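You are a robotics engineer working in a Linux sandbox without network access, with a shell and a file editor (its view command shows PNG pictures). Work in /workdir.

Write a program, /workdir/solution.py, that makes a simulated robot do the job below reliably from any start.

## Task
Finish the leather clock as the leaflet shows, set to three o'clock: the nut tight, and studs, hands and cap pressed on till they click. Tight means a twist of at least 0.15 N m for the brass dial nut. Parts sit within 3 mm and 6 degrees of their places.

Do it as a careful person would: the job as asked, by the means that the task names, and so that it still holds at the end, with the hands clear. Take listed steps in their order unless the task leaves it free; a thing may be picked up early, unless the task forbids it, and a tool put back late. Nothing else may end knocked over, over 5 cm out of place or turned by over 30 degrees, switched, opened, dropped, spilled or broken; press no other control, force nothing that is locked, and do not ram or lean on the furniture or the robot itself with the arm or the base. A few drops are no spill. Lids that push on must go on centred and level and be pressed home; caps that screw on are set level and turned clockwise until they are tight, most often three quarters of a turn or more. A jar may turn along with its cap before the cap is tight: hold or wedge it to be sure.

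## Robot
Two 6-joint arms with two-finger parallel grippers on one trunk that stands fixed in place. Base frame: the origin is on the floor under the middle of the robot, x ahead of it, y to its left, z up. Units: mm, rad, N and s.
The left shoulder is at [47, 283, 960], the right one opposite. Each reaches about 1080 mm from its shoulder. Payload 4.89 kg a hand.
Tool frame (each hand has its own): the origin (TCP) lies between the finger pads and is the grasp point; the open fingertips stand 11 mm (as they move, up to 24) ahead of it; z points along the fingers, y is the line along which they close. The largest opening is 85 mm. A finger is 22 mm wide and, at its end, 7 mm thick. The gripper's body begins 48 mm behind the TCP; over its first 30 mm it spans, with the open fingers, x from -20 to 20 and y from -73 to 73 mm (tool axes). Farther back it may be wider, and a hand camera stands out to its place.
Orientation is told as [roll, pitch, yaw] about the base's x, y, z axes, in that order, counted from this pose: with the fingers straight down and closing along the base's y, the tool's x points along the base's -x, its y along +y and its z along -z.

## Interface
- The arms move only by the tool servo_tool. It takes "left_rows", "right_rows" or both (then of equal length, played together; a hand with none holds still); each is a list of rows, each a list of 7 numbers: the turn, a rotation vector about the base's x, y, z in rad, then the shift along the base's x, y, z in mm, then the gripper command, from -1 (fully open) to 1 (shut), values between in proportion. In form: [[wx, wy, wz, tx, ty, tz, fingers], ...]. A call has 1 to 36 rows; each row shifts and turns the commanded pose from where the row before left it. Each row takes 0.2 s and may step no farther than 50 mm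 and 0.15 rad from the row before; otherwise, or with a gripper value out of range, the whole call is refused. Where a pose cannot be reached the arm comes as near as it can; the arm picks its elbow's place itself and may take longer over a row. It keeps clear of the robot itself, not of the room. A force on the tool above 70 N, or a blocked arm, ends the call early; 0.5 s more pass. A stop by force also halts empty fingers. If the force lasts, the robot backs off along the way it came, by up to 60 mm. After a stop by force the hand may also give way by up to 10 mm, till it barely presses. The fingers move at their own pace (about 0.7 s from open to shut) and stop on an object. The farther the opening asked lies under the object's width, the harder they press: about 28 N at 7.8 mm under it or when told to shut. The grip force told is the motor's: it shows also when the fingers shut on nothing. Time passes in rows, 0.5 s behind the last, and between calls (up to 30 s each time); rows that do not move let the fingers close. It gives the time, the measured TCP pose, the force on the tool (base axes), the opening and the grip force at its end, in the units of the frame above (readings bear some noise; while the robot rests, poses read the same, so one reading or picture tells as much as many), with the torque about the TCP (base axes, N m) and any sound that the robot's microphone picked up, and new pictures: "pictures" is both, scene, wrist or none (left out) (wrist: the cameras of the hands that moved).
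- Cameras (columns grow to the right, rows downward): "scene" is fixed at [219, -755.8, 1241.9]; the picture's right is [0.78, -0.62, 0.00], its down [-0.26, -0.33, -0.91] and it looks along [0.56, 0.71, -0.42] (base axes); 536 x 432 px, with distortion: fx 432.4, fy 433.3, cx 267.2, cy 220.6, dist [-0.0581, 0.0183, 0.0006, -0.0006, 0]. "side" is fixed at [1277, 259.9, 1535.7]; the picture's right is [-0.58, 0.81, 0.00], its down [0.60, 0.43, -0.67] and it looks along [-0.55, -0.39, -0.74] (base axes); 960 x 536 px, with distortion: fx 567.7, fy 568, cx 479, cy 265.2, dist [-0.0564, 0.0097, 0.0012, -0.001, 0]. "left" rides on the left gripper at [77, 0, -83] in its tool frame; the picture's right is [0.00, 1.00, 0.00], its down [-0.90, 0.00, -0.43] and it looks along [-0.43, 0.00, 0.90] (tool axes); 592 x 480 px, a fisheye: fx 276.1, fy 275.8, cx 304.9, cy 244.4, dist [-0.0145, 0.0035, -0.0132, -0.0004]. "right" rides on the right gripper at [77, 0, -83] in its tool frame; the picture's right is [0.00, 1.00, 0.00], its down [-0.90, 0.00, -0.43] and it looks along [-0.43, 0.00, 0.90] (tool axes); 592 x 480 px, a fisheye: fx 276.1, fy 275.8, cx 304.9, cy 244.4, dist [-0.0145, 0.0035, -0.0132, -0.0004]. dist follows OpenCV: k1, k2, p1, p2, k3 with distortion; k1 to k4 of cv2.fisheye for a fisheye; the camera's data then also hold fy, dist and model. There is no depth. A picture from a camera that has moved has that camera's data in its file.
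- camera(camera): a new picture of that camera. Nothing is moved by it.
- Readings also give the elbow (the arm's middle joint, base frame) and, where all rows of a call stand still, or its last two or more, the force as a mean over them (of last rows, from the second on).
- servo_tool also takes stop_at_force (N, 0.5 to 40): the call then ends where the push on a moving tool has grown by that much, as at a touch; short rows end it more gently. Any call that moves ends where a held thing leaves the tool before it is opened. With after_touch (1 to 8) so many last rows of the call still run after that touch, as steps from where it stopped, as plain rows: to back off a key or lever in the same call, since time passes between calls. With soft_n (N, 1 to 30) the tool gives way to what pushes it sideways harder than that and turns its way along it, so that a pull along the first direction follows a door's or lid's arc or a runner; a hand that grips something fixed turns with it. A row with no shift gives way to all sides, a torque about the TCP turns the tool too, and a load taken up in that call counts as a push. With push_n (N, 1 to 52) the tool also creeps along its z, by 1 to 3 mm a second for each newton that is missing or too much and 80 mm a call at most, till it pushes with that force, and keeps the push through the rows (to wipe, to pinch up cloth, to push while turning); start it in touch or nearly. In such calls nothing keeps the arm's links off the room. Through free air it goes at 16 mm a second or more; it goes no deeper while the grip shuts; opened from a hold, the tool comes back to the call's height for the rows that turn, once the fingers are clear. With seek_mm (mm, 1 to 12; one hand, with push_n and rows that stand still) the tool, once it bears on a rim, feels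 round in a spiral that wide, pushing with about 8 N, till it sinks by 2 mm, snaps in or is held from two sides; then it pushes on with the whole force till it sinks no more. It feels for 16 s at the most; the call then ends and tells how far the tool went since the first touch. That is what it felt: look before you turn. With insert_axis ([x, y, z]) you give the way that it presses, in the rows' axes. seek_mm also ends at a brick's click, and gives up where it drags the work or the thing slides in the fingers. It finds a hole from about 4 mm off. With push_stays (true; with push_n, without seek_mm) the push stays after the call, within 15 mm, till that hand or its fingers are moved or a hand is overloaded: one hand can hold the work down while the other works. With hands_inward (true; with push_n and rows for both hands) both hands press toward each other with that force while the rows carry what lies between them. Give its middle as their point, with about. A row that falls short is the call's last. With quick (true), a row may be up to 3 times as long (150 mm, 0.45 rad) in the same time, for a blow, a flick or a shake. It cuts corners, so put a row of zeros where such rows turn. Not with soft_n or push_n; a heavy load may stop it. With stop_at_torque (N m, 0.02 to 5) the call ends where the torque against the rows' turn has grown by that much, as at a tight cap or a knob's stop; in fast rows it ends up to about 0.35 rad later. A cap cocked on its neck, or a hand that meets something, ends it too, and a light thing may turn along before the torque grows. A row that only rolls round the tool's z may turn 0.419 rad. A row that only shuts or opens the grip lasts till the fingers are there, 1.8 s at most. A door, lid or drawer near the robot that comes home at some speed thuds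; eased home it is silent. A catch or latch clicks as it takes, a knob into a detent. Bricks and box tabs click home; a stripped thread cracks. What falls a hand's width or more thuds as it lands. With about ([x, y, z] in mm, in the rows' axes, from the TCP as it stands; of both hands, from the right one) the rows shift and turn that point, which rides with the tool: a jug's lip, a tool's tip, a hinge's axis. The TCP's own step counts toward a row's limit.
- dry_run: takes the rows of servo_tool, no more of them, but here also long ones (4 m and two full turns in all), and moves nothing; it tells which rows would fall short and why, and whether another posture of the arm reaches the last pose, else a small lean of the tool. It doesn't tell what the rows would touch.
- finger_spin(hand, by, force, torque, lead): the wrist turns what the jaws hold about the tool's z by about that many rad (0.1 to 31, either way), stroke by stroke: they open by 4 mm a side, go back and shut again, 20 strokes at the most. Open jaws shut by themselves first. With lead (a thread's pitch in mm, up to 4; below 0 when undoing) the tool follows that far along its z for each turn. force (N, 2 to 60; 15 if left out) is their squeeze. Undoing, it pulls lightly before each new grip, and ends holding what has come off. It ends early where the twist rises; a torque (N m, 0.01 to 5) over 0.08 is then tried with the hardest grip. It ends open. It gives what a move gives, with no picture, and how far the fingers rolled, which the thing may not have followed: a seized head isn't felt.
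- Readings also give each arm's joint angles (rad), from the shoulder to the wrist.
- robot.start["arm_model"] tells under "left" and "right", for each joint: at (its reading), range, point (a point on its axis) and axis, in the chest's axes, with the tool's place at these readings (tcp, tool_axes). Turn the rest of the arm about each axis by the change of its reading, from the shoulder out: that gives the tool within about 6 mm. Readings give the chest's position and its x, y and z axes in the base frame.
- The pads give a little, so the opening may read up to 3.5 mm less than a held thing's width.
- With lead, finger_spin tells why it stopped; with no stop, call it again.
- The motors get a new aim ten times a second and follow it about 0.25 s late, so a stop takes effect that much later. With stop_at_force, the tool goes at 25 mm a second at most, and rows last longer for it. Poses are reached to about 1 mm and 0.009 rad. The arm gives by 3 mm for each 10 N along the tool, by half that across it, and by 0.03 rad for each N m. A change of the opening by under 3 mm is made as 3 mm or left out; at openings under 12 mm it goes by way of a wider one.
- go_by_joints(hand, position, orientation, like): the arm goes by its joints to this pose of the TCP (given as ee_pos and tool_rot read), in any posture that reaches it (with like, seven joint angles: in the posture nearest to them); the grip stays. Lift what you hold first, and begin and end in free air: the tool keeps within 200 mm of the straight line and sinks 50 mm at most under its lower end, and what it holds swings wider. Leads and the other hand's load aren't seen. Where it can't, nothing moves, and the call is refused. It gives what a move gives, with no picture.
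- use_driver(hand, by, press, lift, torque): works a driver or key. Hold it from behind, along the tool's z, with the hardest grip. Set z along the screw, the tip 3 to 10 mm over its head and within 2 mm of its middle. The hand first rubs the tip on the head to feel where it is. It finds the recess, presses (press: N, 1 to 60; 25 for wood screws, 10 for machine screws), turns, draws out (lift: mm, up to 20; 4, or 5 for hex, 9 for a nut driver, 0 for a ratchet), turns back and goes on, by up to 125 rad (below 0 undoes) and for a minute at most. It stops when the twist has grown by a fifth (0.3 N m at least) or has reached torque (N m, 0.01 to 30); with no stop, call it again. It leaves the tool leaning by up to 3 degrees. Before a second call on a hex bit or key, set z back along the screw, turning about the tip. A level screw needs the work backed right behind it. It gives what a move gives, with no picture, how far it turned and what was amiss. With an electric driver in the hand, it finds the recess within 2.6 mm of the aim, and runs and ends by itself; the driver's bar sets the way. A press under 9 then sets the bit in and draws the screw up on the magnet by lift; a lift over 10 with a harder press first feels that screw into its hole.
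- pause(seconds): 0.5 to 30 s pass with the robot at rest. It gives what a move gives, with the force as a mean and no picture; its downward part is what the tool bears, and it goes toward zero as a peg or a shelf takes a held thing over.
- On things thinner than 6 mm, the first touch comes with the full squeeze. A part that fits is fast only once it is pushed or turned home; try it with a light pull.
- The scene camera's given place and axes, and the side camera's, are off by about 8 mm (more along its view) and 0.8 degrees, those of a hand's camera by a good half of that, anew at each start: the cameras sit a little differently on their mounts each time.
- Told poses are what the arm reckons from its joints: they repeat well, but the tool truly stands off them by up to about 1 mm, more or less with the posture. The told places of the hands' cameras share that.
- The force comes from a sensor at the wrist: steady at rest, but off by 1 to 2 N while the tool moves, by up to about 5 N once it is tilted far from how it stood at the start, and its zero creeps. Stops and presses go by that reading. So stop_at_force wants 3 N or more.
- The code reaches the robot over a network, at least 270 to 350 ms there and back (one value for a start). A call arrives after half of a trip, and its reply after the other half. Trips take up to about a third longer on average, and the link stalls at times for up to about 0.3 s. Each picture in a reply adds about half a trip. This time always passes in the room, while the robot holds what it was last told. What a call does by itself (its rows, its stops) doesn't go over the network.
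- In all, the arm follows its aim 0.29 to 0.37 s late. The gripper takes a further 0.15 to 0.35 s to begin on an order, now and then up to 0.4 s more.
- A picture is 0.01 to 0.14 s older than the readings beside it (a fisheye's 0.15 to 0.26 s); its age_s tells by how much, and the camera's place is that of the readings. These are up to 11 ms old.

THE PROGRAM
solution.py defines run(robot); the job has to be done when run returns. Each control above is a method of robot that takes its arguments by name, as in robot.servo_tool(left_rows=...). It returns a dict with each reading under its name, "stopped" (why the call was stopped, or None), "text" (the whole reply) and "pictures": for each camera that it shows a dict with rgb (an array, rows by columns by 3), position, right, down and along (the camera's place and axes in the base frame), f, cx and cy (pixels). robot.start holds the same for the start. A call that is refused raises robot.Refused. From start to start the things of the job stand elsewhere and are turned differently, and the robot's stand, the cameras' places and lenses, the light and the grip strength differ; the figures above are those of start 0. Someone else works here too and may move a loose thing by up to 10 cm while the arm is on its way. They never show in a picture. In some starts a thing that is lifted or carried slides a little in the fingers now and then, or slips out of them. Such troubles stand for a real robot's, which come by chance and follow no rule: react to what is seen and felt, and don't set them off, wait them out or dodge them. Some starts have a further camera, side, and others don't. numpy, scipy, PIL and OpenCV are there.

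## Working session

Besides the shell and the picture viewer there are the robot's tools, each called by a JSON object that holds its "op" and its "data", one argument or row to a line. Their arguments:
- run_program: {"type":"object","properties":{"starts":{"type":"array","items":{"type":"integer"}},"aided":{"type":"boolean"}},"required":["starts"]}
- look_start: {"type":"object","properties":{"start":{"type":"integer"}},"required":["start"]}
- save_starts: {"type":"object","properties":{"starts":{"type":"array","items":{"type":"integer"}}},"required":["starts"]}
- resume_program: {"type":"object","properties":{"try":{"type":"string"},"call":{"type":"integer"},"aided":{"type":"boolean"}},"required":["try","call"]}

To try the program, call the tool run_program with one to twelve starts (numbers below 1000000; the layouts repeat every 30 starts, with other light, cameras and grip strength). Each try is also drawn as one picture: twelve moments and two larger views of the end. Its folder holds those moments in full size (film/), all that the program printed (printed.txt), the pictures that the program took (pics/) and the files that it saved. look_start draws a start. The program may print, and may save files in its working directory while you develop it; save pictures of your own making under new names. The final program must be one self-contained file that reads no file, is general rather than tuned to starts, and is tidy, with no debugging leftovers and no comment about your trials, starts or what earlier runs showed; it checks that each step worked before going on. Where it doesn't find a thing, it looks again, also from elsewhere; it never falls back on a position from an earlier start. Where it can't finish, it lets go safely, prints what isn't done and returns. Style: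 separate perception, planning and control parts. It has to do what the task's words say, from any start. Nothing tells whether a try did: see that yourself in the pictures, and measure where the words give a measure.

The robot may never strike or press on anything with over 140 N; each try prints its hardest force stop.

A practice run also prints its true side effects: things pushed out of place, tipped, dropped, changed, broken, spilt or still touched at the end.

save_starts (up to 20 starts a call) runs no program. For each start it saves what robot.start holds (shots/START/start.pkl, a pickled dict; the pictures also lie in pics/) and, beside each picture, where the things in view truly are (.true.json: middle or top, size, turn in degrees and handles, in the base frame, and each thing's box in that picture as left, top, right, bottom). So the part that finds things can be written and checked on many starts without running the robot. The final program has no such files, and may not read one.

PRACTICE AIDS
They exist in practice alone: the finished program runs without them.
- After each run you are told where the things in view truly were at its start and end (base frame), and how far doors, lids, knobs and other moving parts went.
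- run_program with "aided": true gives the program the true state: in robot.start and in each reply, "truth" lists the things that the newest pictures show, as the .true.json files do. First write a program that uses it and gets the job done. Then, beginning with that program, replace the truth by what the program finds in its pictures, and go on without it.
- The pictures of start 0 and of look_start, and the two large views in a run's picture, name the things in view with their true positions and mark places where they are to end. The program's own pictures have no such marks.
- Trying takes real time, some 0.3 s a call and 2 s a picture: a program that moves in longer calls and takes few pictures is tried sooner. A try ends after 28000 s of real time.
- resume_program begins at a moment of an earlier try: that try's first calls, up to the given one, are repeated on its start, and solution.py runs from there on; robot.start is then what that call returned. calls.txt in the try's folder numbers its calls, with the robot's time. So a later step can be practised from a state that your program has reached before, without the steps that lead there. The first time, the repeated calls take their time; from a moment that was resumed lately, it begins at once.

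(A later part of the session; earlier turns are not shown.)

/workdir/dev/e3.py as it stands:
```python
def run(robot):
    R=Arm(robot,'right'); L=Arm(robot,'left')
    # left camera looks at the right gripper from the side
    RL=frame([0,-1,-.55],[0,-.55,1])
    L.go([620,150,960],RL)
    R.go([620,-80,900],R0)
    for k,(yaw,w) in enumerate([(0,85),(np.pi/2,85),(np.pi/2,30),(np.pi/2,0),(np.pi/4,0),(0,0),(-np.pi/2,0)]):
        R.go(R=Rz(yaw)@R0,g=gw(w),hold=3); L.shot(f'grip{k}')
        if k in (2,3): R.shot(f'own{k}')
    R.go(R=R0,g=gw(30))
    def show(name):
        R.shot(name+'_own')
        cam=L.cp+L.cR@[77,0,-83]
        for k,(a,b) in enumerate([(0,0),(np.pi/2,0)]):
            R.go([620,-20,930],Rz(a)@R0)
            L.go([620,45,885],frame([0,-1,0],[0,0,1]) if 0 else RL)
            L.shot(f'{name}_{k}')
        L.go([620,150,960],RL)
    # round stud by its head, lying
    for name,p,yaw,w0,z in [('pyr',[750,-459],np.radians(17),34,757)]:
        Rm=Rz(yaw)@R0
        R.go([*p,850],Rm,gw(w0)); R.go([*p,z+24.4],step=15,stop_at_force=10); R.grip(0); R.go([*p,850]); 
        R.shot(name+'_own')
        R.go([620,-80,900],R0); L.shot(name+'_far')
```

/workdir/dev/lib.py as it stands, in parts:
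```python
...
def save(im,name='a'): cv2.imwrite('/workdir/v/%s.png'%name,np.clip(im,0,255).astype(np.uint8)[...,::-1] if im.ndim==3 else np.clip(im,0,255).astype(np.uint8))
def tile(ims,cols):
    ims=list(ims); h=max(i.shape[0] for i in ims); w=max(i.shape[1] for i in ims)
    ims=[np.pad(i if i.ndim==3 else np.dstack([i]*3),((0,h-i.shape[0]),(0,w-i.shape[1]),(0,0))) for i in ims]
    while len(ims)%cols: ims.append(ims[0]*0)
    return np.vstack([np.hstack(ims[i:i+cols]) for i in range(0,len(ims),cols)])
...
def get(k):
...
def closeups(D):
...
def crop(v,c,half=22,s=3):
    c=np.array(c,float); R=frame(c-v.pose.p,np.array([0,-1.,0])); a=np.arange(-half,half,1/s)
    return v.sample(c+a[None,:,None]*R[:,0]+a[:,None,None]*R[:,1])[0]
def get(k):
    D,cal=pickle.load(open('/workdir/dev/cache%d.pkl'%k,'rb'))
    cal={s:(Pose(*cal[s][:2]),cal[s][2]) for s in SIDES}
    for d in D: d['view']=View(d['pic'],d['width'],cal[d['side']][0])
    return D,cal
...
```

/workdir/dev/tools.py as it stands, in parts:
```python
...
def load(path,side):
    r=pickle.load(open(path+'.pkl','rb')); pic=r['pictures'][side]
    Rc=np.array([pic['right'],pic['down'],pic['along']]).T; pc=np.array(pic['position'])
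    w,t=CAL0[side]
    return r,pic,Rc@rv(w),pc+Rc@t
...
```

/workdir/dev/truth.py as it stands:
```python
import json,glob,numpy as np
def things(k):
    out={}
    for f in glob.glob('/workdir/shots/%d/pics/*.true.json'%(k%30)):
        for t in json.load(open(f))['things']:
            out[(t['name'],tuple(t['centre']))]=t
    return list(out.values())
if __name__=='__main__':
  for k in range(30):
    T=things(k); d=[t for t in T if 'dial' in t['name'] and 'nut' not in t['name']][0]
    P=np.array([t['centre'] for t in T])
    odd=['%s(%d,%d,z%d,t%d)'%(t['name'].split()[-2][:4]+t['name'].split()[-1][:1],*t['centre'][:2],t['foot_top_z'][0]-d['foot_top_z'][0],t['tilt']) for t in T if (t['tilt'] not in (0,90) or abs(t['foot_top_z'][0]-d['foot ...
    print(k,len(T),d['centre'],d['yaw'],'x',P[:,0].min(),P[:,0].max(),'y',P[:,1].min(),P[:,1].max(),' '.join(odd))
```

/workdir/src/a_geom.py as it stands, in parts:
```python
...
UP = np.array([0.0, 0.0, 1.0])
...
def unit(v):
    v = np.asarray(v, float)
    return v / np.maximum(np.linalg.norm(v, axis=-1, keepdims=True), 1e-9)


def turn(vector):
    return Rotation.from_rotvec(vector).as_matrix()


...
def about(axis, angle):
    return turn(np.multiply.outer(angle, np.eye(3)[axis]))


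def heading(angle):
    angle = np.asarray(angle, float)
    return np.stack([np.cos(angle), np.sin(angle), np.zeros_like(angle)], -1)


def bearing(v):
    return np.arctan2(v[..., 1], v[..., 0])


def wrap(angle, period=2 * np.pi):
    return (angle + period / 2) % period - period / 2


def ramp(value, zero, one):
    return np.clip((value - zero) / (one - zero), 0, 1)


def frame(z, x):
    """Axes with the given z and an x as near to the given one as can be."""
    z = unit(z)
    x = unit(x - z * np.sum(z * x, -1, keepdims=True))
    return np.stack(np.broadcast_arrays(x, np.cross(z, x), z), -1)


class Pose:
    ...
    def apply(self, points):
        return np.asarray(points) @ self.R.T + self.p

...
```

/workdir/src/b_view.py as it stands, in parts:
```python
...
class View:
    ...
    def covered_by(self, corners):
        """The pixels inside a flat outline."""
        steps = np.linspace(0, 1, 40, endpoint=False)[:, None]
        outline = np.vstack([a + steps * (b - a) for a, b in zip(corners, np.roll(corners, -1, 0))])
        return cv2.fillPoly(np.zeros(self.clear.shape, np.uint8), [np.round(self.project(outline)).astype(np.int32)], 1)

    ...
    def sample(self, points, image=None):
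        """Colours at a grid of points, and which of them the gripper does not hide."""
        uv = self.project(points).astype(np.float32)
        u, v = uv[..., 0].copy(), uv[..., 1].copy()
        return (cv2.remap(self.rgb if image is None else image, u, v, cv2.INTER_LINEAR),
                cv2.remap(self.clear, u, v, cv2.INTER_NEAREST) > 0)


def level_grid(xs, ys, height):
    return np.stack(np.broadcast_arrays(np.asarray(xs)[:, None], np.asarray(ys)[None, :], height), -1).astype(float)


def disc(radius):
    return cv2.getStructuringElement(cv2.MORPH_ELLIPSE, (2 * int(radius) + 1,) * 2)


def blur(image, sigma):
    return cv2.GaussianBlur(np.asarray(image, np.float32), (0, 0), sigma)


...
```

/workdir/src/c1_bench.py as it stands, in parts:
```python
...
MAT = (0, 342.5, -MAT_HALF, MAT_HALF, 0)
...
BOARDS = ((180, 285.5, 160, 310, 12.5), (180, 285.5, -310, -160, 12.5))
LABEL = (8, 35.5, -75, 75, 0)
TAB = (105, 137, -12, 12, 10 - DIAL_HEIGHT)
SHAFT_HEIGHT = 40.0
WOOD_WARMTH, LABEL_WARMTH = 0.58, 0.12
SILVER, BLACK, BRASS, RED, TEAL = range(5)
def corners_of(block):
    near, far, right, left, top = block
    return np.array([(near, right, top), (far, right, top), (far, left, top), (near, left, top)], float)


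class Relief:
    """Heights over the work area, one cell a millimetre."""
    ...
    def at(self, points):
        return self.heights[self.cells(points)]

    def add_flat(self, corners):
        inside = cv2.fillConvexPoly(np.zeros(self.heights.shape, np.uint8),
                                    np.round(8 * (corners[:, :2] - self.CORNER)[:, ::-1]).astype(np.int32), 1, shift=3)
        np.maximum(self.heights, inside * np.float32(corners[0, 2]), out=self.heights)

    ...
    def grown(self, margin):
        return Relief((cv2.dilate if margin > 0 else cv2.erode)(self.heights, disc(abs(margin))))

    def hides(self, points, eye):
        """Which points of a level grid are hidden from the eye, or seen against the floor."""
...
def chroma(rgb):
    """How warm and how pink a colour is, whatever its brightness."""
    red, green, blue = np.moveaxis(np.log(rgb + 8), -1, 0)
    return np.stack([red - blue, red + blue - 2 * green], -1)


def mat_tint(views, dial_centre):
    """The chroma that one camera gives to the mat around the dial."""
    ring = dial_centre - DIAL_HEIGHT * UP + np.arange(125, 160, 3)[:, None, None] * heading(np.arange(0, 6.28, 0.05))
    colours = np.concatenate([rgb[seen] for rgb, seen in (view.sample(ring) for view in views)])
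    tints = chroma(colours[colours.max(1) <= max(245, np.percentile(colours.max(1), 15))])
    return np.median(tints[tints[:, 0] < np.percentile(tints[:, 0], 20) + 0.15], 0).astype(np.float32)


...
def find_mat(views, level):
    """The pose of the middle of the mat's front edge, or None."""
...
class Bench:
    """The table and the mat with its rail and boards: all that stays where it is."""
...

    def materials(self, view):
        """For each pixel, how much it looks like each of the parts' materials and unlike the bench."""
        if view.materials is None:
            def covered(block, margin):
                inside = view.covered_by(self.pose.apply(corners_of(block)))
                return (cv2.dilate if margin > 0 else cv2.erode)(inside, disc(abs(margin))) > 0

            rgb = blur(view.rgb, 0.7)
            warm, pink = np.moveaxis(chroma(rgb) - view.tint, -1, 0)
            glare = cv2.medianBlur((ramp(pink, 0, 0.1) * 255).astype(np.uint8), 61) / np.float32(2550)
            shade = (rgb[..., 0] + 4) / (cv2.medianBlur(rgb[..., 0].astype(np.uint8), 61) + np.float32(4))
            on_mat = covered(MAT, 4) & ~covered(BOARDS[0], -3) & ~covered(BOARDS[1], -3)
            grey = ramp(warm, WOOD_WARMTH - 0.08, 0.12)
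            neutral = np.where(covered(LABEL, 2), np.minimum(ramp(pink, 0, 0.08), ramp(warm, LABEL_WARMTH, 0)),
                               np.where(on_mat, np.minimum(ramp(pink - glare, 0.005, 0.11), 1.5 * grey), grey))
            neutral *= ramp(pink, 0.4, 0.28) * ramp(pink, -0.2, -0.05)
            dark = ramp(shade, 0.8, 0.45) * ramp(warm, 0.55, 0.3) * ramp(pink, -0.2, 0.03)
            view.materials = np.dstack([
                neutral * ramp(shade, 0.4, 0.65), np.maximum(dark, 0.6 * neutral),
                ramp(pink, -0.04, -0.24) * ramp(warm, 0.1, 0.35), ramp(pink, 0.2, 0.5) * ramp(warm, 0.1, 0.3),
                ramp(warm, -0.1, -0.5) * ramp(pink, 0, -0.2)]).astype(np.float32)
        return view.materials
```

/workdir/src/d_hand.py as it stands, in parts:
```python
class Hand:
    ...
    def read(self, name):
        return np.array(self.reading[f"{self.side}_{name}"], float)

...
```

View /workdir/v/a.png

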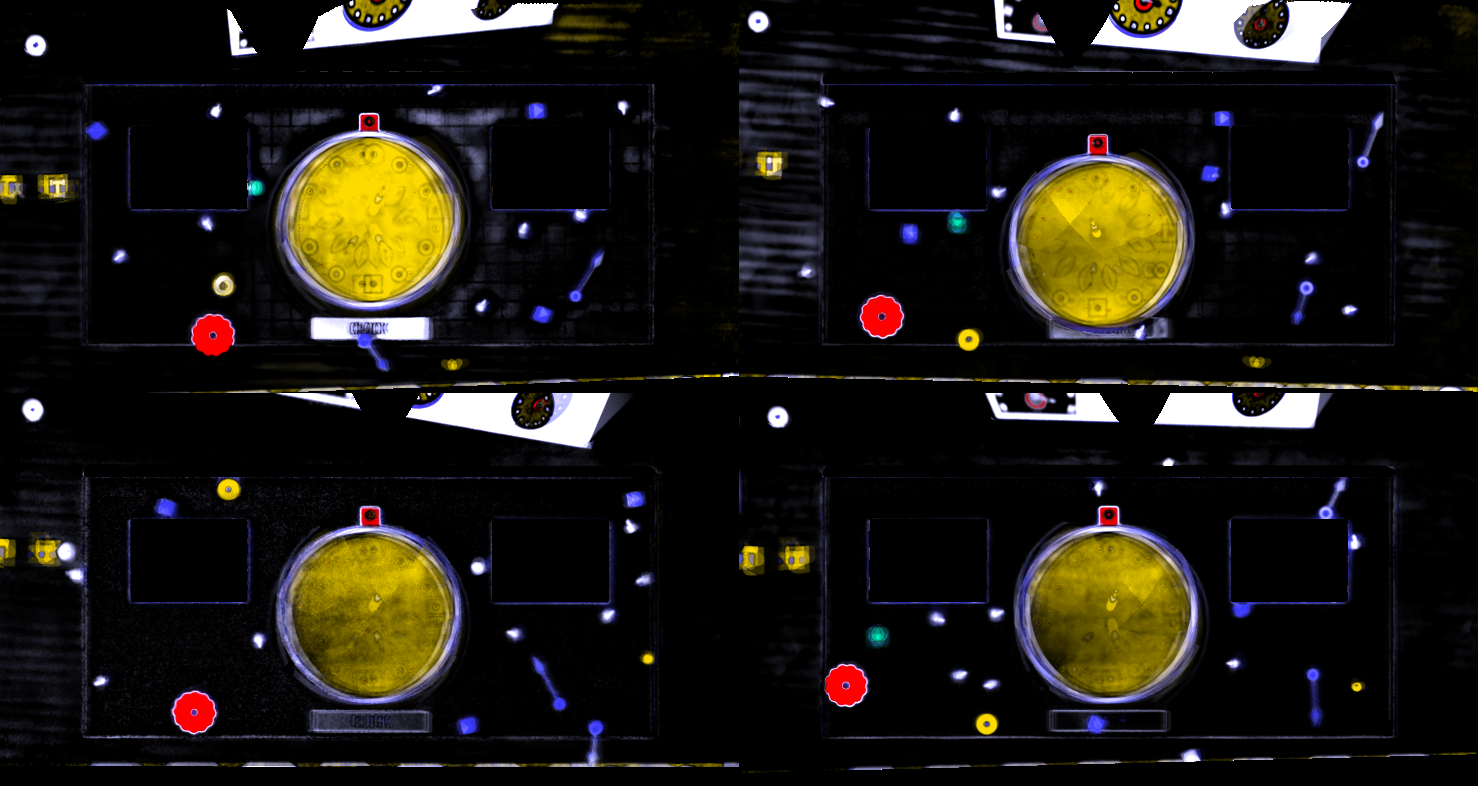

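```bash
cd /workdir; python - <<'E'
s=open('src/c1_bench.py').read()
i=s.index('    def materials(self, view):')
s=s[:i]+'''    def covers(self, view, block, margin):
        inside = view.covered_by(self.pose.apply(corners_of(block)))
        return (cv2.dilate if margin > 0 else cv2.erode)(inside, disc(abs(margin))) > 0

    def materials(self, view):
        """For each pixel, how much it looks like each of the parts' materials and unlike the bench."""
        if view.materials is not None:
            return view.materials
        rgb = blur(view.rgb, 0.7)
        warm, pink = np.moveaxis(chroma(rgb) - view.tint, -1, 0)
        shade = (rgb[..., 0] + 4) / (surroundings(rgb[..., 0], 0, 255) + 4)
        on_mat = self.covers(view, MAT, 4) & ~self.covers(view, BOARDS[0], -3) & ~self.covers(view, BOARDS[1], -3)
        grey = ramp(warm, surroundings(np.where(on_mat, 1, warm), 0.3, WOOD_WARMTH) - 0.06, 0.1)
        neutral = np.where(on_mat, np.minimum(ramp(pink - surroundings(pink, 0, 0.1), 0.005, 0.11), 1.5 * grey), grey)
        label = self.covers(view, LABEL, 2) & (view.clear > 0)
        if label.any():
            paper = np.median(warm[label])
            dimmed = ramp(rgb[label, 1], 240, 190) * (np.median(rgb[label, 0]) > 250)
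            neutral[label] = np.maximum(ramp(warm[label], paper - 0.02, paper - 0.13), dimmed) * ramp(pink[label], 0, 0.08)
        neutral *= ramp(pink, 0.4, 0.28) * ramp(pink, -0.2, -0.05)
        dark = ramp(shade, 0.8, 0.45) * ramp(warm, 0.55, 0.3) * ramp(pink, -0.2, 0.03)
        view.materials = np.dstack([
            neutral * ramp(shade, 0.4, 0.65), np.maximum(dark, 0.6 * neutral),
            ramp(pink, -0.04, -0.24) * ramp(warm, 0.1, 0.35), ramp(pink, 0.2, 0.5) * ramp(warm, 0.1, 0.3),
            ramp(warm, -0.1, -0.5) * ramp(pink, 0, -0.2)]).astype(np.float32)
        return view.materials
'''
s=s.replace("WOOD_WARMTH, LABEL_WARMTH = 0.58, 0.12","WOOD_WARMTH = 0.58")
s=s.replace('''def mat_tint(''','''def surroundings(image, low, high):
    """The median of each pixel's wide neighbourhood, held between two values."""
    return low + cv2.medianBlur((255 * ramp(image, low, high)).astype(np.uint8), 61) * np.float32((high - low) / 255)


def mat_tint(''')
open('src/c1_bench.py','w').write(s)
E
cat > src/c2_parts.py <<'E'


def attitudes(tilt, bearings, spins=(0,), span=360):
    return [about(2, np.radians(b)) @ about(1, np.radians(tilt)) @ about(2, np.radians(spin))
            for b in np.arange(bearings) * span / bearings for spin in spins]


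class Shape:
    """A kind of part as points on its surface. Its origin is the middle of the face that seats, z points up."""

    def __init__(self, name, count, profile, guesses, rests, wall, square=False, blade=None, step=1.3):
        self.name, self.count, self.square, self.blade = name, count, square, blade
        self.guesses, self.rests, self.wall = np.array(guesses), np.radians(rests), wall
        self.radius = max(r for r, _, _ in profile)
        self.top, self.pin = max(z for _, z, _ in profile), -min(z for _, z, _ in profile)
        rows = [ring for a, b in zip(profile, profile[1:]) for ring in self.rings(a, b, step)]
        if blade:
            for x in np.arange(self.radius + step / 2, blade[-1][0], step):
                half = np.interp(x, *np.transpose(blade))
                across = int(np.ceil(2 * half / step))
                for y in ((np.arange(across) + 0.5) * 2 / across - 1) * half:
                    rows += [[[x, y, z, 0, 0, up, 2 * half / across * step, BLACK]] for z, up in ((1.5, 1), (0, -1))]
        table = np.vstack(rows).astype(np.float32)
        self.points, self.normals, self.areas, self.material = table[:, :3], table[:, 3:6], table[:, 6], table[:, 7].astype(int)
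        self.middle = np.array([0, 0, self.top / 2])
        self.reach = np.linalg.norm(self.points - self.middle, axis=1).max()
        self.materials = np.unique(self.material)

    def rings(self, first, second, step):
        out, down = second[0] - first[0], first[1] - second[1]
        length = np.hypot(out, down)
        bands = int(np.ceil(length / step))
        for share in (np.arange(bands) + 0.5) / bands:
            r, z = first[0] + share * out, first[1] - share * down
            count = 4 * int(np.ceil(r * np.pi / 2 / step))
            face = angle = (np.arange(count) + 0.5) * 2 * np.pi / count - np.pi / 4
            flat = self.square and second[2] == BLACK
            if flat:
                face = np.round(angle / (np.pi / 2)) * np.pi / 2
            points = r * (heading(face) + 4 / np.pi * (angle - face)[:, None] * heading(face + np.pi / 2)) + z * UP
            area = (8 if flat else 2 * np.pi) * r * length / bands / count
            yield np.c_[points, (down * heading(face) + out * UP) / length, np.full((count, 2), (area, second[2]))]


def ring_profile(inner, outer, height, material):
    return [(r, z, material) for r, z in ((inner, height), (outer, height), (outer, 0), (inner, 0), (inner, height))]


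def hand_shape(name, hub, hole, blade):
    guesses = attitudes(0, 72) + attitudes(180, 72)
    guesses += [about(2, b) @ R for b in np.radians(np.arange(0, 360, 6)) for R in (about(1, 0.4), about(1, -0.5))]
    return Shape(name, 1, ring_profile(hole, hub, 8, BLACK), guesses, [0], (0, 8), blade=blade)


def ring_shape(name, hole, radius, height, material, step):
    return Shape(name, 1, ring_profile(hole, radius, height, material), attitudes(0, 1) + attitudes(25, 8), [0],
                 (0, height), step=step)


PIN = [(2.4, -6.8, SILVER), (1.25, -8, SILVER), (0, -8, SILVER)]
TURQUOISE = Shape(
    "turquoise stud", 1,
    [(0, 13.5, TEAL), (3.5, 13.1, TEAL), (7, 11.3, TEAL), (9.3, 8.5, TEAL), (11, 8.2, SILVER), (11, 0, SILVER), (2.4, 0, SILVER)] + PIN,
    attitudes(0, 1) + attitudes(40, 12) + attitudes(90, 16) + attitudes(147, 12) + attitudes(180, 1), [0, 39.4, 90], (0, 8.2))
PYRAMID = Shape(
    "pyramid stud", 3, [(0, 13, BLACK), (9, 8, BLACK), (9, 0, BLACK), (2.4, 0, BLACK)] + PIN,
    attitudes(0, 8, span=90) + attitudes(20, 8, (0, 30, 60)) + attitudes(46, 24, (0, 45)) + attitudes(90, 24) + attitudes(151, 24),
    [0, 45.9, 90], (0, 8), square=True)
ROUND = Shape(
    "round stud", 8, [(0, 12, SILVER), (3, 12, SILVER), (6.4, 11.1, SILVER), (8, 9.3, SILVER), (8, 0, SILVER), (2.4, 0, SILVER)] + PIN,
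    attitudes(0, 1) + attitudes(50, 16) + attitudes(90, 24) + attitudes(130, 16) + attitudes(166, 6), [0, 90], (0, 9.3), step=1.1)
ROSETTE = ring_shape("rosette", 5.3, 26.2, 8, RED, 2.2)
NUT = ring_shape("nut", 5, 13.5, 9, BRASS, 1.5)
HOUR_HAND = hand_shape("hour hand", 8.5, 3.5, [(0, 2), (31, 2), (39, 6.2), (54, 0)])
MINUTE_HAND = hand_shape("minute hand", 7.5, 2.5, [(0, 2), (46, 2), (54, 6), (72, 0)])
CAP = Shape("cap", 1, [(0, 12, BRASS), (3, 11.5, BRASS), (5.3, 10, BRASS), (6.5, 7.5, BRASS), (6.5, 0, BRASS), (1.4, 0, BRASS)],
            attitudes(0, 1) + attitudes(90, 16) + attitudes(150, 8), [0, 90], (0, 7.5), step=1.0)
SHAPES = (TURQUOISE, PYRAMID, ROUND, ROSETTE, NUT, HOUR_HAND, MINUTE_HAND, CAP)


class Part:
    def __init__(self, shape, pose, score=0.0, fill=1.0):
        self.shape, self.pose, self.score, self.fill = shape, pose, score, fill

    @property
    def middle(self):
        return self.pose.apply(self.shape.middle)

    @property
    def points(self):
        return self.pose.apply(self.shape.points)

    @property
    def tilt(self):
        return np.arccos(np.clip(self.pose.R[2, 2], -1, 1))


class Fitter:
    """Fits a kind of part to what several pictures show around one place."""
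    CELL = 0.75

    def __init__(self, shape, place, views, bench, relief, leeway=9.0):
        self.shape, self.shifts = shape, int(leeway / (2 * self.CELL))
        self.floor, self.support = bench.ground.grown(-2), bench.ground.grown(2)
        self.half = int(1.15 * shape.reach / (2 * self.CELL)) + 5
        size = 2 * (2 * (self.half + self.shifts) + 1)
        steps = (np.arange(size) - (size - 1) / 2) * self.CELL
        self.place = np.array(place, float)
        grid = level_grid(place[0] + steps, place[1] + steps, place[2])
        self.corner, self.crops = grid[0, 0], []
        for view in views:
            looks, seen = view.sample(grid, bench.materials(view))
            trust = (seen & ~relief.hides(grid, view.pose.p)).astype(np.float32)
            layers = [blur(np.dstack([looks[..., m] * trust, trust]), 0.8) for m in shape.materials]
            self.crops.append((view.pose.p, np.array(layers)))
        self.layer = np.searchsorted(shape.materials, shape.material)

    def outline(self, middles, axes, eye):
        """For poses: where each surface point falls in a crop, the area it covers, and how plainly its material shows."""
        shape, axes = self.shape, axes.astype(np.float32)
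        sight = unit(eye - middles).astype(np.float32)
        own = np.einsum("bi,bij->bj", sight, axes)
        facing = own @ shape.normals.T
        area = shape.areas * np.maximum(facing, 0)
        if shape.pin:
            below = shape.points[:, 2] < 0
            x, y, z = shape.points[below].T
            x, y = (c - z * (own[:, i] / np.maximum(own[:, 2], 1e-3))[:, None] for i, c in enumerate((x, y)))
            area[:, below] *= ramp(np.maximum(np.abs(x), np.abs(y)) if shape.square else np.hypot(x, y), shape.radius - 0.5, shape.radius + 0.5)
        mirrored = 2 * facing * (axes[:, 2] @ shape.normals.T) - sight[:, 2:]
        shows = np.where(shape.material == SILVER, ramp(mirrored, -0.35, 0.45), np.float32(1))
        rays = axes @ (shape.points - shape.middle).T.astype(np.float32) + (middles - eye)[..., None].astype(np.float32)
        cells = (rays[:, :2] * (np.float32(self.corner[2] - eye[2]) / rays[:, 2:]) + (eye - self.corner)[:2, None].astype(np.float32)) / np.float32(self.CELL)
        return cells, area / sight[:, 2:], shows

    def scores(self, middles, axes):
        """The area that each pose explains, less the area that speaks against it; and the most that could be."""
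        gain, most = 0.0, 0.0
        for eye, layers in self.crops:
            cells, area, shows = self.outline(middles, axes, eye)
            size = layers.shape[1]
            rows = np.clip(cells[:, 0], 0, size - 1) + (self.layer * size).astype(np.float32)
            found = cv2.remap(layers.reshape(-1, size, 2), np.ascontiguousarray(cells[:, 1]), rows, cv2.INTER_LINEAR)
            expected = (area * shows * shows * found[..., 1]).sum(1)
            gain, most = gain + 2 * (area * shows * found[..., 0]).sum(1) - expected, most + expected
        return gain / len(self.crops), most / len(self.crops)

    def unrest(self, middles, axes):
        """How far poses float above the bench or sink into it."""
        points = (self.shape.points[::3] - self.shape.middle) @ np.swapaxes(axes, 1, 2) + middles[:, None]
        return (np.maximum((self.floor.at(points) - points[..., 2]).max(1) + 0.1, 0)
                + np.maximum((points[..., 2] - self.support.at(points)).min(1) - 0.5, 0))

    def resting(self, axes, level):
        return level + 0.2 - (axes[:, 2] @ (self.shape.points - self.shape.middle).T).min(1)

    def first_guesses(self, levels, count):
        """The best of the usual attitudes, each at its best shift."""
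        axes = np.concatenate([self.shape.guesses] * len(levels))
        middles = np.tile(self.place, (len(axes), 1))
        middles[:, 2] = self.resting(axes, np.repeat(levels, len(self.shape.guesses)))
        width, total = 2 * self.half + 1, 0.0
        for eye, layers in self.crops:
            cells, area, shows = self.outline(middles, axes, eye)
            cells = np.clip(np.round((cells - 0.5) / 2).astype(np.int32) - self.shifts, 0, width - 1)
            bins = ((np.arange(len(axes))[:, None] * len(layers) + self.layer) * width + cells[:, 0]) * width + cells[:, 1]
            coarse = np.array([cv2.resize(layer, None, fx=0.5, fy=0.5, interpolation=cv2.INTER_AREA) for layer in layers])
            for channel, weights in enumerate((2 * area * shows, -area * shows * shows)):
                templates = np.bincount(bins.ravel(), weights.ravel(), len(axes) * len(layers) * width ** 2).astype(np.float32)
                windows = sliding_window_view(coarse[..., channel], (2 * self.shifts + 1,) * 2, (1, 2))
                total = total + templates.reshape(len(axes), -1) @ windows.reshape(len(layers) * width ** 2, -1)
        shifts = np.stack(np.unravel_index(total.argmax(1), (2 * self.shifts + 1,) * 2), 1)
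        middles[:, :2] += (shifts - self.shifts) * 2 * self.CELL
        chosen = []
        for i in np.argsort(np.minimum(self.unrest(middles, axes), 4) * 2 - total.max(1) / len(self.crops)):
            if len(chosen) < count and all(np.abs(axes[i] - axes[j])[:, 0 if self.shape.blade else 2].max() > 0.4 for j in chosen):
                chosen.append(i)
        return [(middles[i], axes[i]) for i in chosen]

    def refine(self, middle, axes, spread, rounds=9):
        """Improves a pose by sampling around it; the spread is for its place (mm) and its turns about the room's axes."""
        rng = np.random.default_rng(0)
        spread = np.array(spread, float) * np.r_[1, 1, 1, np.full(3, 1 / self.shape.reach)]
        ranks = np.log(10.5 / np.arange(1, 11))
        for _ in range(rounds):
            steps = rng.normal(size=(20, 6)) * spread
            steps = np.vstack([steps, -steps])
            middles, turned = middle + steps[:, :3], turn(steps[:, 3:]) @ axes
            best = steps[np.argsort(1.5 * self.unrest(middles, turned) ** 2 - self.scores(middles, turned)[0])[:10]]
            step = ranks @ best / ranks.sum()
            middle, axes = middle + step[:3], turn(step[3:]) @ axes
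            spread = 0.5 * spread + 0.45 * np.sqrt(ranks @ best ** 2 / ranks.sum())
        gain, most = self.scores(middle[None], axes[None])
        score = gain[0] - 1.5 * self.unrest(middle[None], axes[None])[0] ** 2
        return Part(self.shape, Pose(middle - axes @ self.shape.middle, axes), score, score / (most[0] + 10))

    def settled(self, part):
        """The same fit in the nearest attitude that rests on flat ground, where that explains the pictures as well."""
        tilt = self.shape.rests[np.abs(self.shape.rests - part.tilt).argmin()]
        if abs(tilt - part.tilt) > 0.3:
            return part
        axis = part.pose.R[:, 2]
        axes = turn(unit(np.cross(UP, axis)) * (tilt - part.tilt)) @ part.pose.R
        if self.shape.square and tilt > 0:
            axes = axes @ about(2, wrap(bearing(axes[2]), np.pi / 2))
        lowest = part.points[part.points[:, 2].argmin()]
        height = self.resting(axes[None], self.support.at(lowest))[0]
        steady = self.refine(np.r_[part.middle[:2], height], axes, (0.7, 0.7, 0, 0, 0, 1.5), 7)
        return steady if steady.score > 0.94 * part.score - 1 else part

    def fit(self, tries=3):
        near = self.floor.at(self.place + 12 * heading(np.arange(8) * np.pi / 4))
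        levels = [level for level in np.unique(near) if abs(level + 8 - self.place[2]) < 12] or [self.place[2] - 8]
        parts = [self.refine(middle, axes, (1, 1, 1, 2.5, 2.5, 2)) for middle, axes in self.first_guesses(levels, tries)]
        return self.settled(max(parts, key=lambda part: part.score))
E
cat > src/c3_dial.py <<'E'


class Dial:
    def __init__(self, centre, noon):
        self.centre, self.noon = np.array(centre, float), noon

    @property
    def pose(self):
        """Its face's middle, with x toward twelve o'clock."""
        return Pose(self.centre, about(2, self.noon))

    def draw(self, relief):
        circle = heading(np.arange(48) * np.pi / 24)
        relief.add_flat(self.centre + DIAL_RADIUS * circle)
        relief.add_flat(self.centre + 3 * circle + SHAFT_HEIGHT * UP)
        relief.add_flat(self.pose.apply(corners_of(TAB)))
E
cat >> dev/lib.py <<'E'
NAMES={'round silver stud':ROUND,'black pyramid stud':PYRAMID,'short hour hand':HOUR_HAND,'leather rosette':ROSETTE,'brass dial nut':NUT,'turquoise stud':TURQUOISE}
def scene(k):
    D,cal=get(k); V=[d['view'] for d in D if d['tag']=='survey']
    B=Bench(find_mat(V,cal['left'][1][2]-30),V)
    return D,cal,V,B
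def true_dial(d):
    t=[t for t in d['truth'] if t['name']=='leather clock dial']
    if not t: return None
    a=np.radians(t[0]['yaw']+90); return Dial(np.r_[t[0]['centre'][:2],773.4]-11*heading(a),a)
def bbox_centre(p):
    s=p.shape; return p.pose.apply((s.points.min(0)+s.points.max(0))/2)
def overlay(v,part,c,half=22,s=3):
    c=np.array(c,float); R=frame(c-v.pose.p,np.array([0,-1.,0])); im=np.ascontiguousarray(crop(v,c,half,s))
    P=part.points; n=part.shape.normals@part.pose.R.T; ray=P-v.pose.p
    q=(v.pose.p+ray*(((c-v.pose.p)@R[:,2])/(ray@R[:,2]))[:,None]-c)@R[:,:2]; q=((q+half)*s).astype(np.float32)
    z=part.shape.points[:,2]; x=part.shape.points[:,0]
    for m,col in (((z>=0)&(x<=part.shape.radius+.1),(255,0,0)),(z<0,(0,0,255)),(x>part.shape.radius+.1,(0,0,255))):
        if m.any(): cv2.polylines(im,[np.round(cv2.convexHull(q[m])).astype(np.int32)],True,col,1)
    return im
E
cat > dev/fit_test.py <<'E'
exec(open('/workdir/dev/lib.py').read())
ks=[int(a) for a in sys.argv[2:]]; rows=[]; ims=[]
for k in ks:
    D,cal,V,B=scene(k)
    for t,vs in closeups(D):
        d=[d for d in D if d['view'] is vs[1]][0]; i=[x['view'] for x in D].index(vs[1])
        dial=[true_dial(x) for x in D[:i+1] if true_dial(x)][-1]
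        rel=Relief(B.ground.heights); dial.draw(rel); rel=rel.grown(2)
        sh=NAMES[t['name']]; c=np.array(t['centre'],float)
        if sh.blade: c[:2]-=22.7*heading(np.radians(t['yaw']))[:2]
        c+=[2,-2,0]; c[2]=B.ground.grown(-2).at(c)+8
        for v in vs: B.materials(v)
        t0=time.time(); p=Fitter(sh,c,vs,B,rel).fit(); dt=time.time()-t0
        e=bbox_centre(p)-t['centre']; ax=p.pose.R[:,2]
        row=dict(k=k,name=sh.name,tilt=t['tilt'],dt=dt,e=e,ftilt=np.degrees(p.tilt),yaw=t['yaw'],fb=np.degrees(bearing(ax)),fx=np.degrees(bearing(p.pose.R[:,0])),score=p.score,fill=p.fill,ax=ax,side=d['side'],
          im=np.hstack([overlay(v,p,t['centre'],*((38,1.5) if sh.reach>25 else (19,3))) for v in vs]))
        rows.append(row)
pickle.dump(rows,open('/tmp/fit%s.pkl'%sys.argv[1],'wb'))
E
cat > dev/fit_report.py <<'E'
exec(open('/workdir/dev/lib.py').read())
R=pickle.load(open('/tmp/fita.pkl','rb'))+pickle.load(open('/tmp/fitb.pkl','rb')); ims=[]
for n in sorted({r['name'] for r in R}):
    S=[r for r in R if r['name']==n]; E=np.array([r['e'] for r in S])
    for r in S:
        r['dy']=wrap(r['fb']-r['yaw'],180) if n=='round stud' and r['tilt']==90 else wrap(r['fx']-r['yaw'],90) if r['tilt']==0 and n in('pyramid stud','hour hand') else 0
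    print(n,len(S),'time %.2f'%np.mean([r['dt'] for r in S]),'mean',E.mean(0),'sd',E.std(0),'fill',np.percentile([r['fill'] for r in S],[0,10,50]),'score',np.percentile([r['score'] for r in S],[0,10,50]),'dyaw',np.percentile([r['dy'] for r in S],[5,50,95]))
    if n=='round stud':
        a=np.array([r['e']@r['ax'] for r in S if r['tilt']==90]); print('  along axis',a.mean(),a.std())
    for r in S:
        if np.linalg.norm(r['e'])>2 or abs(r['ftilt']-r['tilt'])>6 or abs(r['dy'])>7 or r['fill']<.35:
            im=r['im'].copy(); cv2.putText(im,'%d t%d/%d e%.1f y%d f%.2f'%(r['k'],r['tilt'],r['ftilt'],np.linalg.norm(r['e']),r['dy'],r['fill']),(2,12),0,.45,(255,255,0),1); ims.append(im)
print(len(ims)); save(tile(ims[:40],4))
E
export OMP_NUM_THREADS=1 OPENBLAS_NUM_THREADS=1; time (python dev/fit_test.py a 1 2 3 5 9 11 & python dev/fit_test.py b 14 15 17 26 27 28; wait); python dev/fit_report.py
```

```text
hour hand 12 time 0.29 mean [ 0.12 -0.28 -0.75] sd [0.94 1.16 0.49] fill [0.43 0.51 0.61] score [230.45 271.53 322.22] dyaw [-0.55  0.    0.76]
nut 12 time 0.13 mean [-0.01  0.02 -0.02] sd [0.56 0.46 0.43] fill [0.29 0.4  0.7 ] score [193.17 261.47 458.93] dyaw [0. 0. 0.]
pyramid stud 36 time 0.13 mean [-0.04  0.11 -0.16] sd [1.18 1.08 0.93] fill [-0.01  0.38  0.68] score [ -3.65 137.76 276.8 ] dyaw [-2.27  0.    0.77]
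rosette 12 time 0.17 mean [-0.12  0.05 -0.67] sd [0.44 0.56 0.29] fill [0.71 0.78 0.81] score [1652.84 1793.89 1861.29] dyaw [0. 0. 0.]
round stud 96 time 0.16 mean [-0.32  0.62 -0.47] sd [1.58 1.18 0.46] fill [0.18 0.37 0.6 ] score [13.65 46.01 77.96] dyaw [-88.74   0.    89.15]
  along axis 0.02646096675661879 1.8450175647962612
turquoise stud 12 time 0.15 mean [-0.19  0.15 -0.66] sd [0.56 0.55 0.44] fill [0.32 0.35 0.44] score [123.61 133.71 158.59] dyaw [0. 0. 0.]
100
real	0m35.823s
user	1m4.006s
sys	0m3.667s
```

View /workdir/v/a.png

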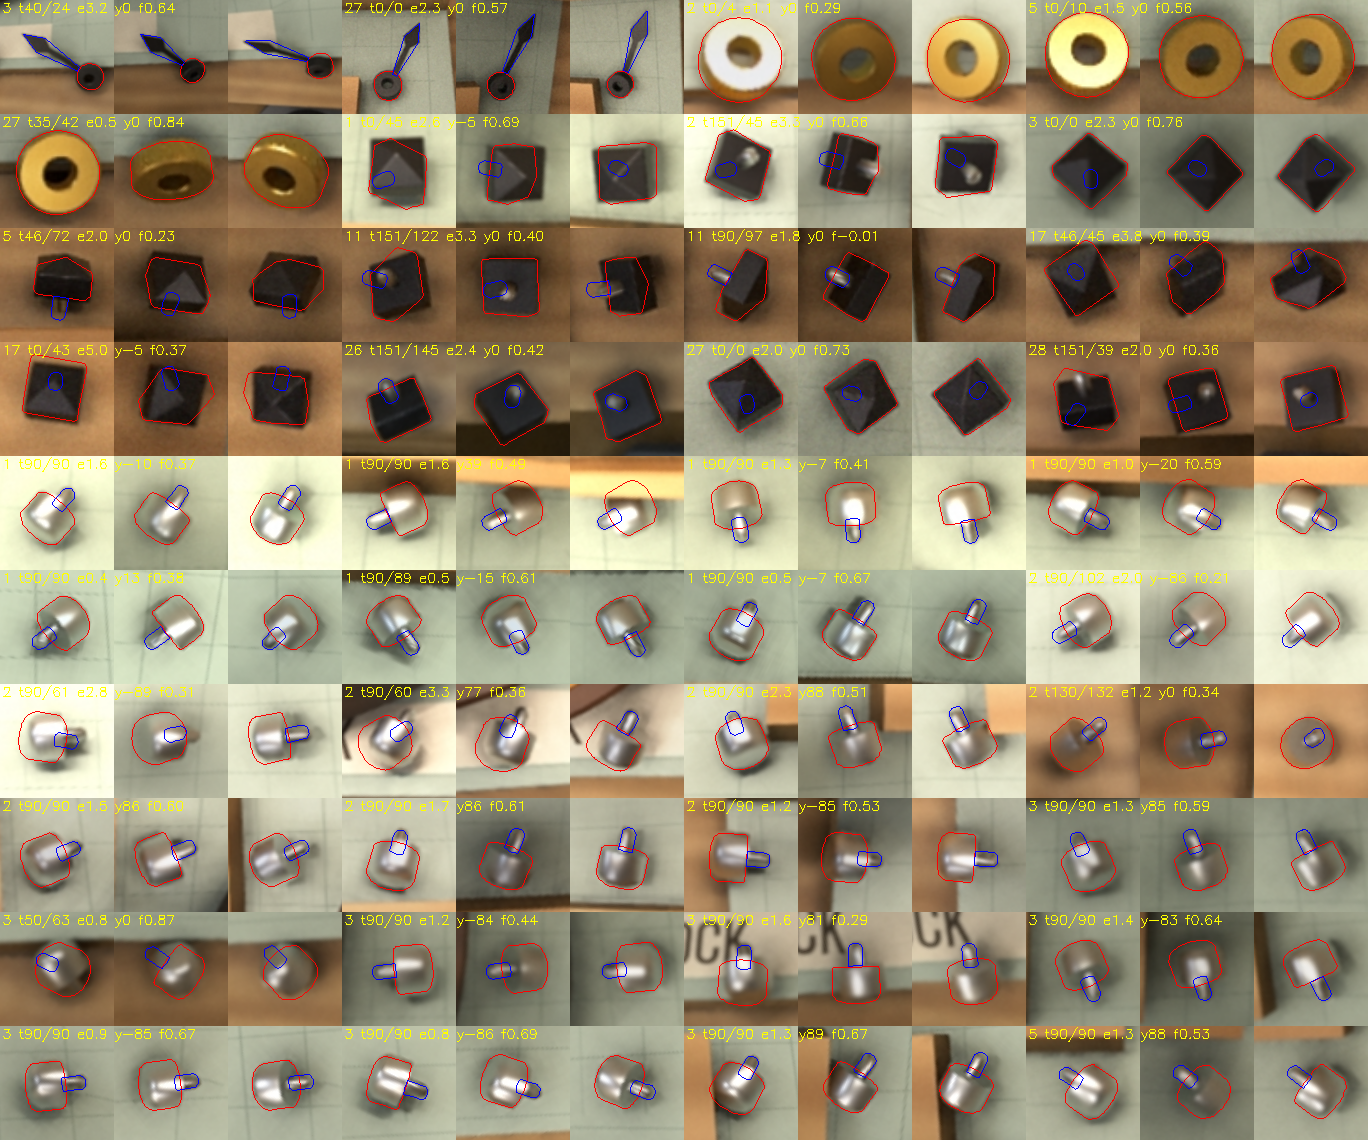

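```bash
cd /workdir; python - <<'E'
s=open('src/c2_parts.py').read()
i=s.index('class Shape:'); j=s.index('def ring_profile')
s=s[:i]+'''class Shape:
    """A kind of part as points on its faces and edges. Its origin is the middle of the face that seats, z points up."""

    def __init__(self, name, count, profile, guesses, rests, wall, square=False, blade=None, step=1.3):
        self.name, self.count, self.square, self.blade, self.step = name, count, square, blade, step
        self.guesses, self.rests, self.wall = np.array(guesses), np.radians(rests), wall
        self.radius = max(r for r, _, _ in profile)
        self.top, self.pin = max(z for _, z, _ in profile), -min(z for _, z, _ in profile)
        self.face_rows, self.edge_rows = [], []
        self.add_body(np.array(profile, float))
        if blade:
            self.add_blade(np.array(blade, float))
        faces, edges = np.vstack(self.face_rows).astype(np.float32), np.vstack(self.edge_rows).astype(np.float32)
        self.points, self.normals, self.areas, self.material = faces[:, :3], faces[:, 3:6], faces[:, 6], faces[:, 7].astype(int)
        self.marks, self.tangents, self.sides = np.vstack([self.points, edges[:, :3]]), edges[:, 3:6], (edges[:, 6:9], edges[:, 9:])
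        self.creased = (self.sides[0] * self.sides[1]).sum(1) < 0.88
        self.middle = np.array([0, 0, self.top / 2])
        self.reach = np.linalg.norm(self.points - self.middle, axis=1).max()

    def shares(self, length, scale=1.0):
        count = int(np.ceil(length / self.step / scale))
        return (np.arange(count)[:, None] + 0.5) / max(count, 1)

    def add_edge(self, first, last, one_side, other_side):
        shares = self.shares(np.linalg.norm(last - first), 1.6)
        rest = np.r_[(last - first) / max(len(shares), 1), one_side, other_side]
        self.edge_rows.append(np.c_[first + shares * (last - first), np.tile(rest, (len(shares), 1))])

    def add_body(self, profile):
        slopes = unit(np.diff(profile[:, :2], axis=0))
        for i, (first, second) in enumerate(zip(profile, profile[1:])):
            sides = 4 if self.square and second[2] == BLACK else 8 if first[0] < 3 and second[0] < 3 else 16
            half = np.tan(np.pi / sides)
            length = np.linalg.norm((second - first)[:2])
            for angle in np.arange(sides) * 2 * np.pi / sides:
                out, across = heading(angle), heading(angle + np.pi / 2)
                normal, beside, before = (slopes[k, 0] * UP - slopes[k, 1] * heading(a)
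                                          for k, a in ((i, angle), (i, angle + 2 * np.pi / sides), (i - 1, angle)))
                self.add_edge(*(r * (out + half * across) + z * UP for r, z, _ in (first, second)), normal, beside)
                self.add_edge(*(first[0] * (out + k * across) + first[1] * UP for k in (-half, half)), normal, before)
                for r, z, _ in first + self.shares(length) * (second - first):
                    along = (2 * self.shares(2 * r * half) - 1) * half
                    normals = normal + (sides > 4) * -slopes[i, 1] * along * across
                    area = 2 * r * half * length / len(along) / len(self.shares(length))
                    self.face_rows.append(np.c_[r * (out + along * across) + z * UP, unit(normals), np.full((len(along), 2), (area, second[2]))])

    def add_blade(self, outline):
        for x in np.arange(self.radius + self.step / 2, outline[-1, 0], self.step):
            half = np.interp(x, *outline.T)
            ys = (2 * self.shares(2 * half)[:, 0] - 1) * half
            self.face_rows += [[[x, y, z, 0, 0, up, 2 * half / len(ys) * self.step, BLACK]] for y in ys for z, up in ((1.5, 1), (0, -1))]
        for first, second in zip(outline, outline[1:]):
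            for side in (-1, 1):
                self.add_edge(*(np.array([x, side * y, 0.75]) for x, y in (first, second)), UP, -UP)


'''+s[j:]
s=s.replace("[(0, 2), (31, 2)","[(9, 2), (31, 2)").replace("[(0, 2), (46, 2)","[(8, 2), (46, 2)")
i=s.index('class Fitter:'); j=s.index('    def unrest(')
s=s[:i]+'''def edge_field(rgb):
    """The direction of the edges as a doubled angle, so that both senses agree; longest on an edge's crest."""
    light = blur(np.log(rgb + 20), 0.8)
    slope = np.gradient(light, axis=0) + 1j * np.gradient(light, axis=1)
    doubled = -(slope ** 2).mean(-1)
    doubled /= cv2.dilate(np.abs(doubled).astype(np.float32), disc(3)) + EDGE_FLOOR ** 2
    return np.dstack([doubled.real, doubled.imag])


EDGE_FLOOR, EDGE_WORTH, PIN_WORTH = 0.03, 2.0, 2.0


class Fitter:
    """Fits a kind of part to what several pictures show around one place."""
    CELL = 0.75

    def __init__(self, shape, place, views, bench, relief, leeway=9.0):
        self.shape, self.shifts = shape, int(leeway / (2 * self.CELL))
        self.floor, self.support = bench.ground.grown(-2), bench.ground.grown(2)
        self.half = int(1.15 * shape.reach / (2 * self.CELL)) + 5
        size = 2 * (2 * (self.half + self.shifts) + 1)
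        steps = (np.arange(size) - (size - 1) / 2) * self.CELL
        self.place = np.array(place, float)
        grid = level_grid(place[0] + steps, place[1] + steps, place[2])
        materials, layer = np.unique(shape.material, return_inverse=True)
        self.layer = np.r_[layer, np.full(len(shape.tangents), len(materials))]
        self.corner, self.crops = grid[0, 0], []
        for view in views:
            looks, seen = view.sample(grid, bench.materials(view))
            trust = (seen & ~relief.hides(grid, view.pose.p)).astype(np.float32)[..., None]
            layers = [np.dstack([looks[..., m], np.ones_like(trust)]) for m in materials] + [edge_field(view.sample(grid)[0])]
            self.crops.append((view.pose.p, np.array([blur(layer * trust, 0.7) for layer in layers])))

    def outline(self, middles, axes, eye):
        """For poses: where each of the shape's marks falls in a crop, and what the two channels of its layer count there."""
        shape, axes = self.shape, axes.astype(np.float32)
        sight = unit(eye - middles).astype(np.float32)
        own = np.einsum("bi,bij->bj", sight, axes)
        facing = own @ shape.normals.T
        area = shape.areas * np.maximum(facing, 0) / sight[:, 2:]
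        mirrored = 2 * facing * (axes[:, 2] @ shape.normals.T) - sight[:, 2:]
        shows = np.where(shape.material == SILVER, ramp(mirrored, -0.35, 0.45), np.float32(1))
        one, other = (own @ side.T > 0 for side in shape.sides)
        along = axes @ shape.tangents.T
        x, y = (along[:, i] - along[:, 2] * (sight[:, i] / sight[:, 2])[:, None] for i in (0, 1))
        worth = EDGE_WORTH * np.where(shape.creased, one | other, one ^ other) / (np.hypot(x, y) + np.float32(1e-6))
        weights = np.array([np.c_[2 * area * shows, worth * (x * x - y * y)], np.c_[-area * shows * shows, worth * 2 * x * y]])
        if shape.pin:
            below = shape.marks[:, 2] < 0
            x, y, z = shape.marks[below].T
            x, y = (c - z * (own[:, i] / np.maximum(own[:, 2], 1e-3))[:, None] for i, c in enumerate((x, y)))
            outside = (np.maximum(np.abs(x), np.abs(y)) if shape.square else np.hypot(x, y)) - shape.radius
            weights[..., below] *= PIN_WORTH * ramp(outside, -0.5, 0.5)
        rays = axes @ (shape.marks - shape.middle).T.astype(np.float32) + (middles - eye)[..., None].astype(np.float32)
        cells = rays[:, :2] * (np.float32(self.corner[2] - eye[2]) / rays[:, 2:]) + (eye - self.corner)[:2, None].astype(np.float32)
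        return cells / np.float32(self.CELL), weights

    def scores(self, middles, axes):
        """The area that each pose explains less the area that speaks against it, and the area that is in sight."""
        gain, in_sight, faces = 0.0, 0.0, len(self.shape.points)
        for eye, layers in self.crops:
            cells, weights = self.outline(middles, axes, eye)
            size = layers.shape[1]
            rows = np.clip(cells[:, 0], 0, size - 1) + (self.layer * size).astype(np.float32)
            found = cv2.remap(layers.reshape(-1, size, 2), np.ascontiguousarray(cells[:, 1]), rows, cv2.INTER_LINEAR)
            second = weights[1] * found[..., 1]
            gain, in_sight = gain + (weights[0] * found[..., 0] + second).sum(1), in_sight - second[:, :faces].sum(1)
        return gain / len(self.crops), in_sight / len(self.crops)

'''+s[j:]
s=s.replace("cells, area, shows = self.outline(middles, axes, eye)\n            cells = np.clip","cells, weights = self.outline(middles, axes, eye)\n            cells = np.clip")
s=s.replace("for channel, weights in enumerate((2 * area * shows, -area * shows * shows)):","for channel in (0, 1):").replace("bins.ravel(), weights.ravel()","bins.ravel(), weights[channel].ravel()")
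open('src/c2_parts.py','w').write(s)
s=open('src/c1_bench.py').read()
s=s.replace("dark = ramp(shade, 0.8, 0.45) * ramp(warm, 0.55, 0.3) * ramp(pink, -0.2, 0.03)","dark = ramp(shade, 0.8, 0.45) * np.maximum(ramp(warm, 0.55, 0.35) * ramp(pink, -0.2, 0.03), ramp(shade, 0.5, 0.3))")
open('src/c1_bench.py','w').write(s)
s=open('dev/fit_report.py').read()
s=s.replace("wrap(r['fb']-r['yaw'],180) if n=='round stud' and r['tilt']==90 else ","").replace(">2 or",">2.2 or").replace("<.35","<.45")
open('dev/fit_report.py','w').write(s)
E
cat > dev/ft.sh <<'E'
export OMP_NUM_THREADS=1 OPENBLAS_NUM_THREADS=1; python dev/fit_test.py a 1 2 3 5 9 11 & python dev/fit_test.py b 14 15 17 26 27 28; wait; python dev/fit_report.py
E
time sh dev/ft.sh
```

```text
hour hand 12 time 0.56 mean [ 0.09 -0.23 -0.53] sd [0.94 1.1  0.47] fill [0.76 0.88 0.98] score [410.98 456.39 531.37] dyaw [-0.42  0.05  0.37]
nut 12 time 0.24 mean [-0.03  0.06 -0.07] sd [0.48 0.43 0.25] fill [0.48 0.63 0.92] score [323.59 416.7  609.71] dyaw [0. 0. 0.]
pyramid stud 36 time 0.24 mean [ 0.02 -0.07 -0.01] sd [0.97 0.81 0.78] fill [0.58 0.77 0.97] score [223.47 290.04 401.61] dyaw [-0.85  0.    0.7 ]
rosette 12 time 0.35 mean [-0.03  0.04 -0.6 ] sd [0.47 0.54 0.26] fill [0.79 0.84 0.87] score [1840.76 1957.71 2050.79] dyaw [0. 0. 0.]
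round stud 96 time 0.30 mean [-0.2   0.38 -0.34] sd [1.57 1.23 0.62] fill [0.44 0.75 0.9 ] score [ 49.18 106.41 138.24] dyaw [0. 0. 0.]
  along axis -0.20386749534303483 1.1165226335816039
turquoise stud 12 time 0.31 mean [-0.18  0.09 -0.54] sd [0.55 0.59 0.59] fill [0.58 0.6  0.68] score [227.44 233.32 259.34] dyaw [0. 0. 0.]
15
real	0m48.431s
user	1m29.393s
sys	0m3.531s
```

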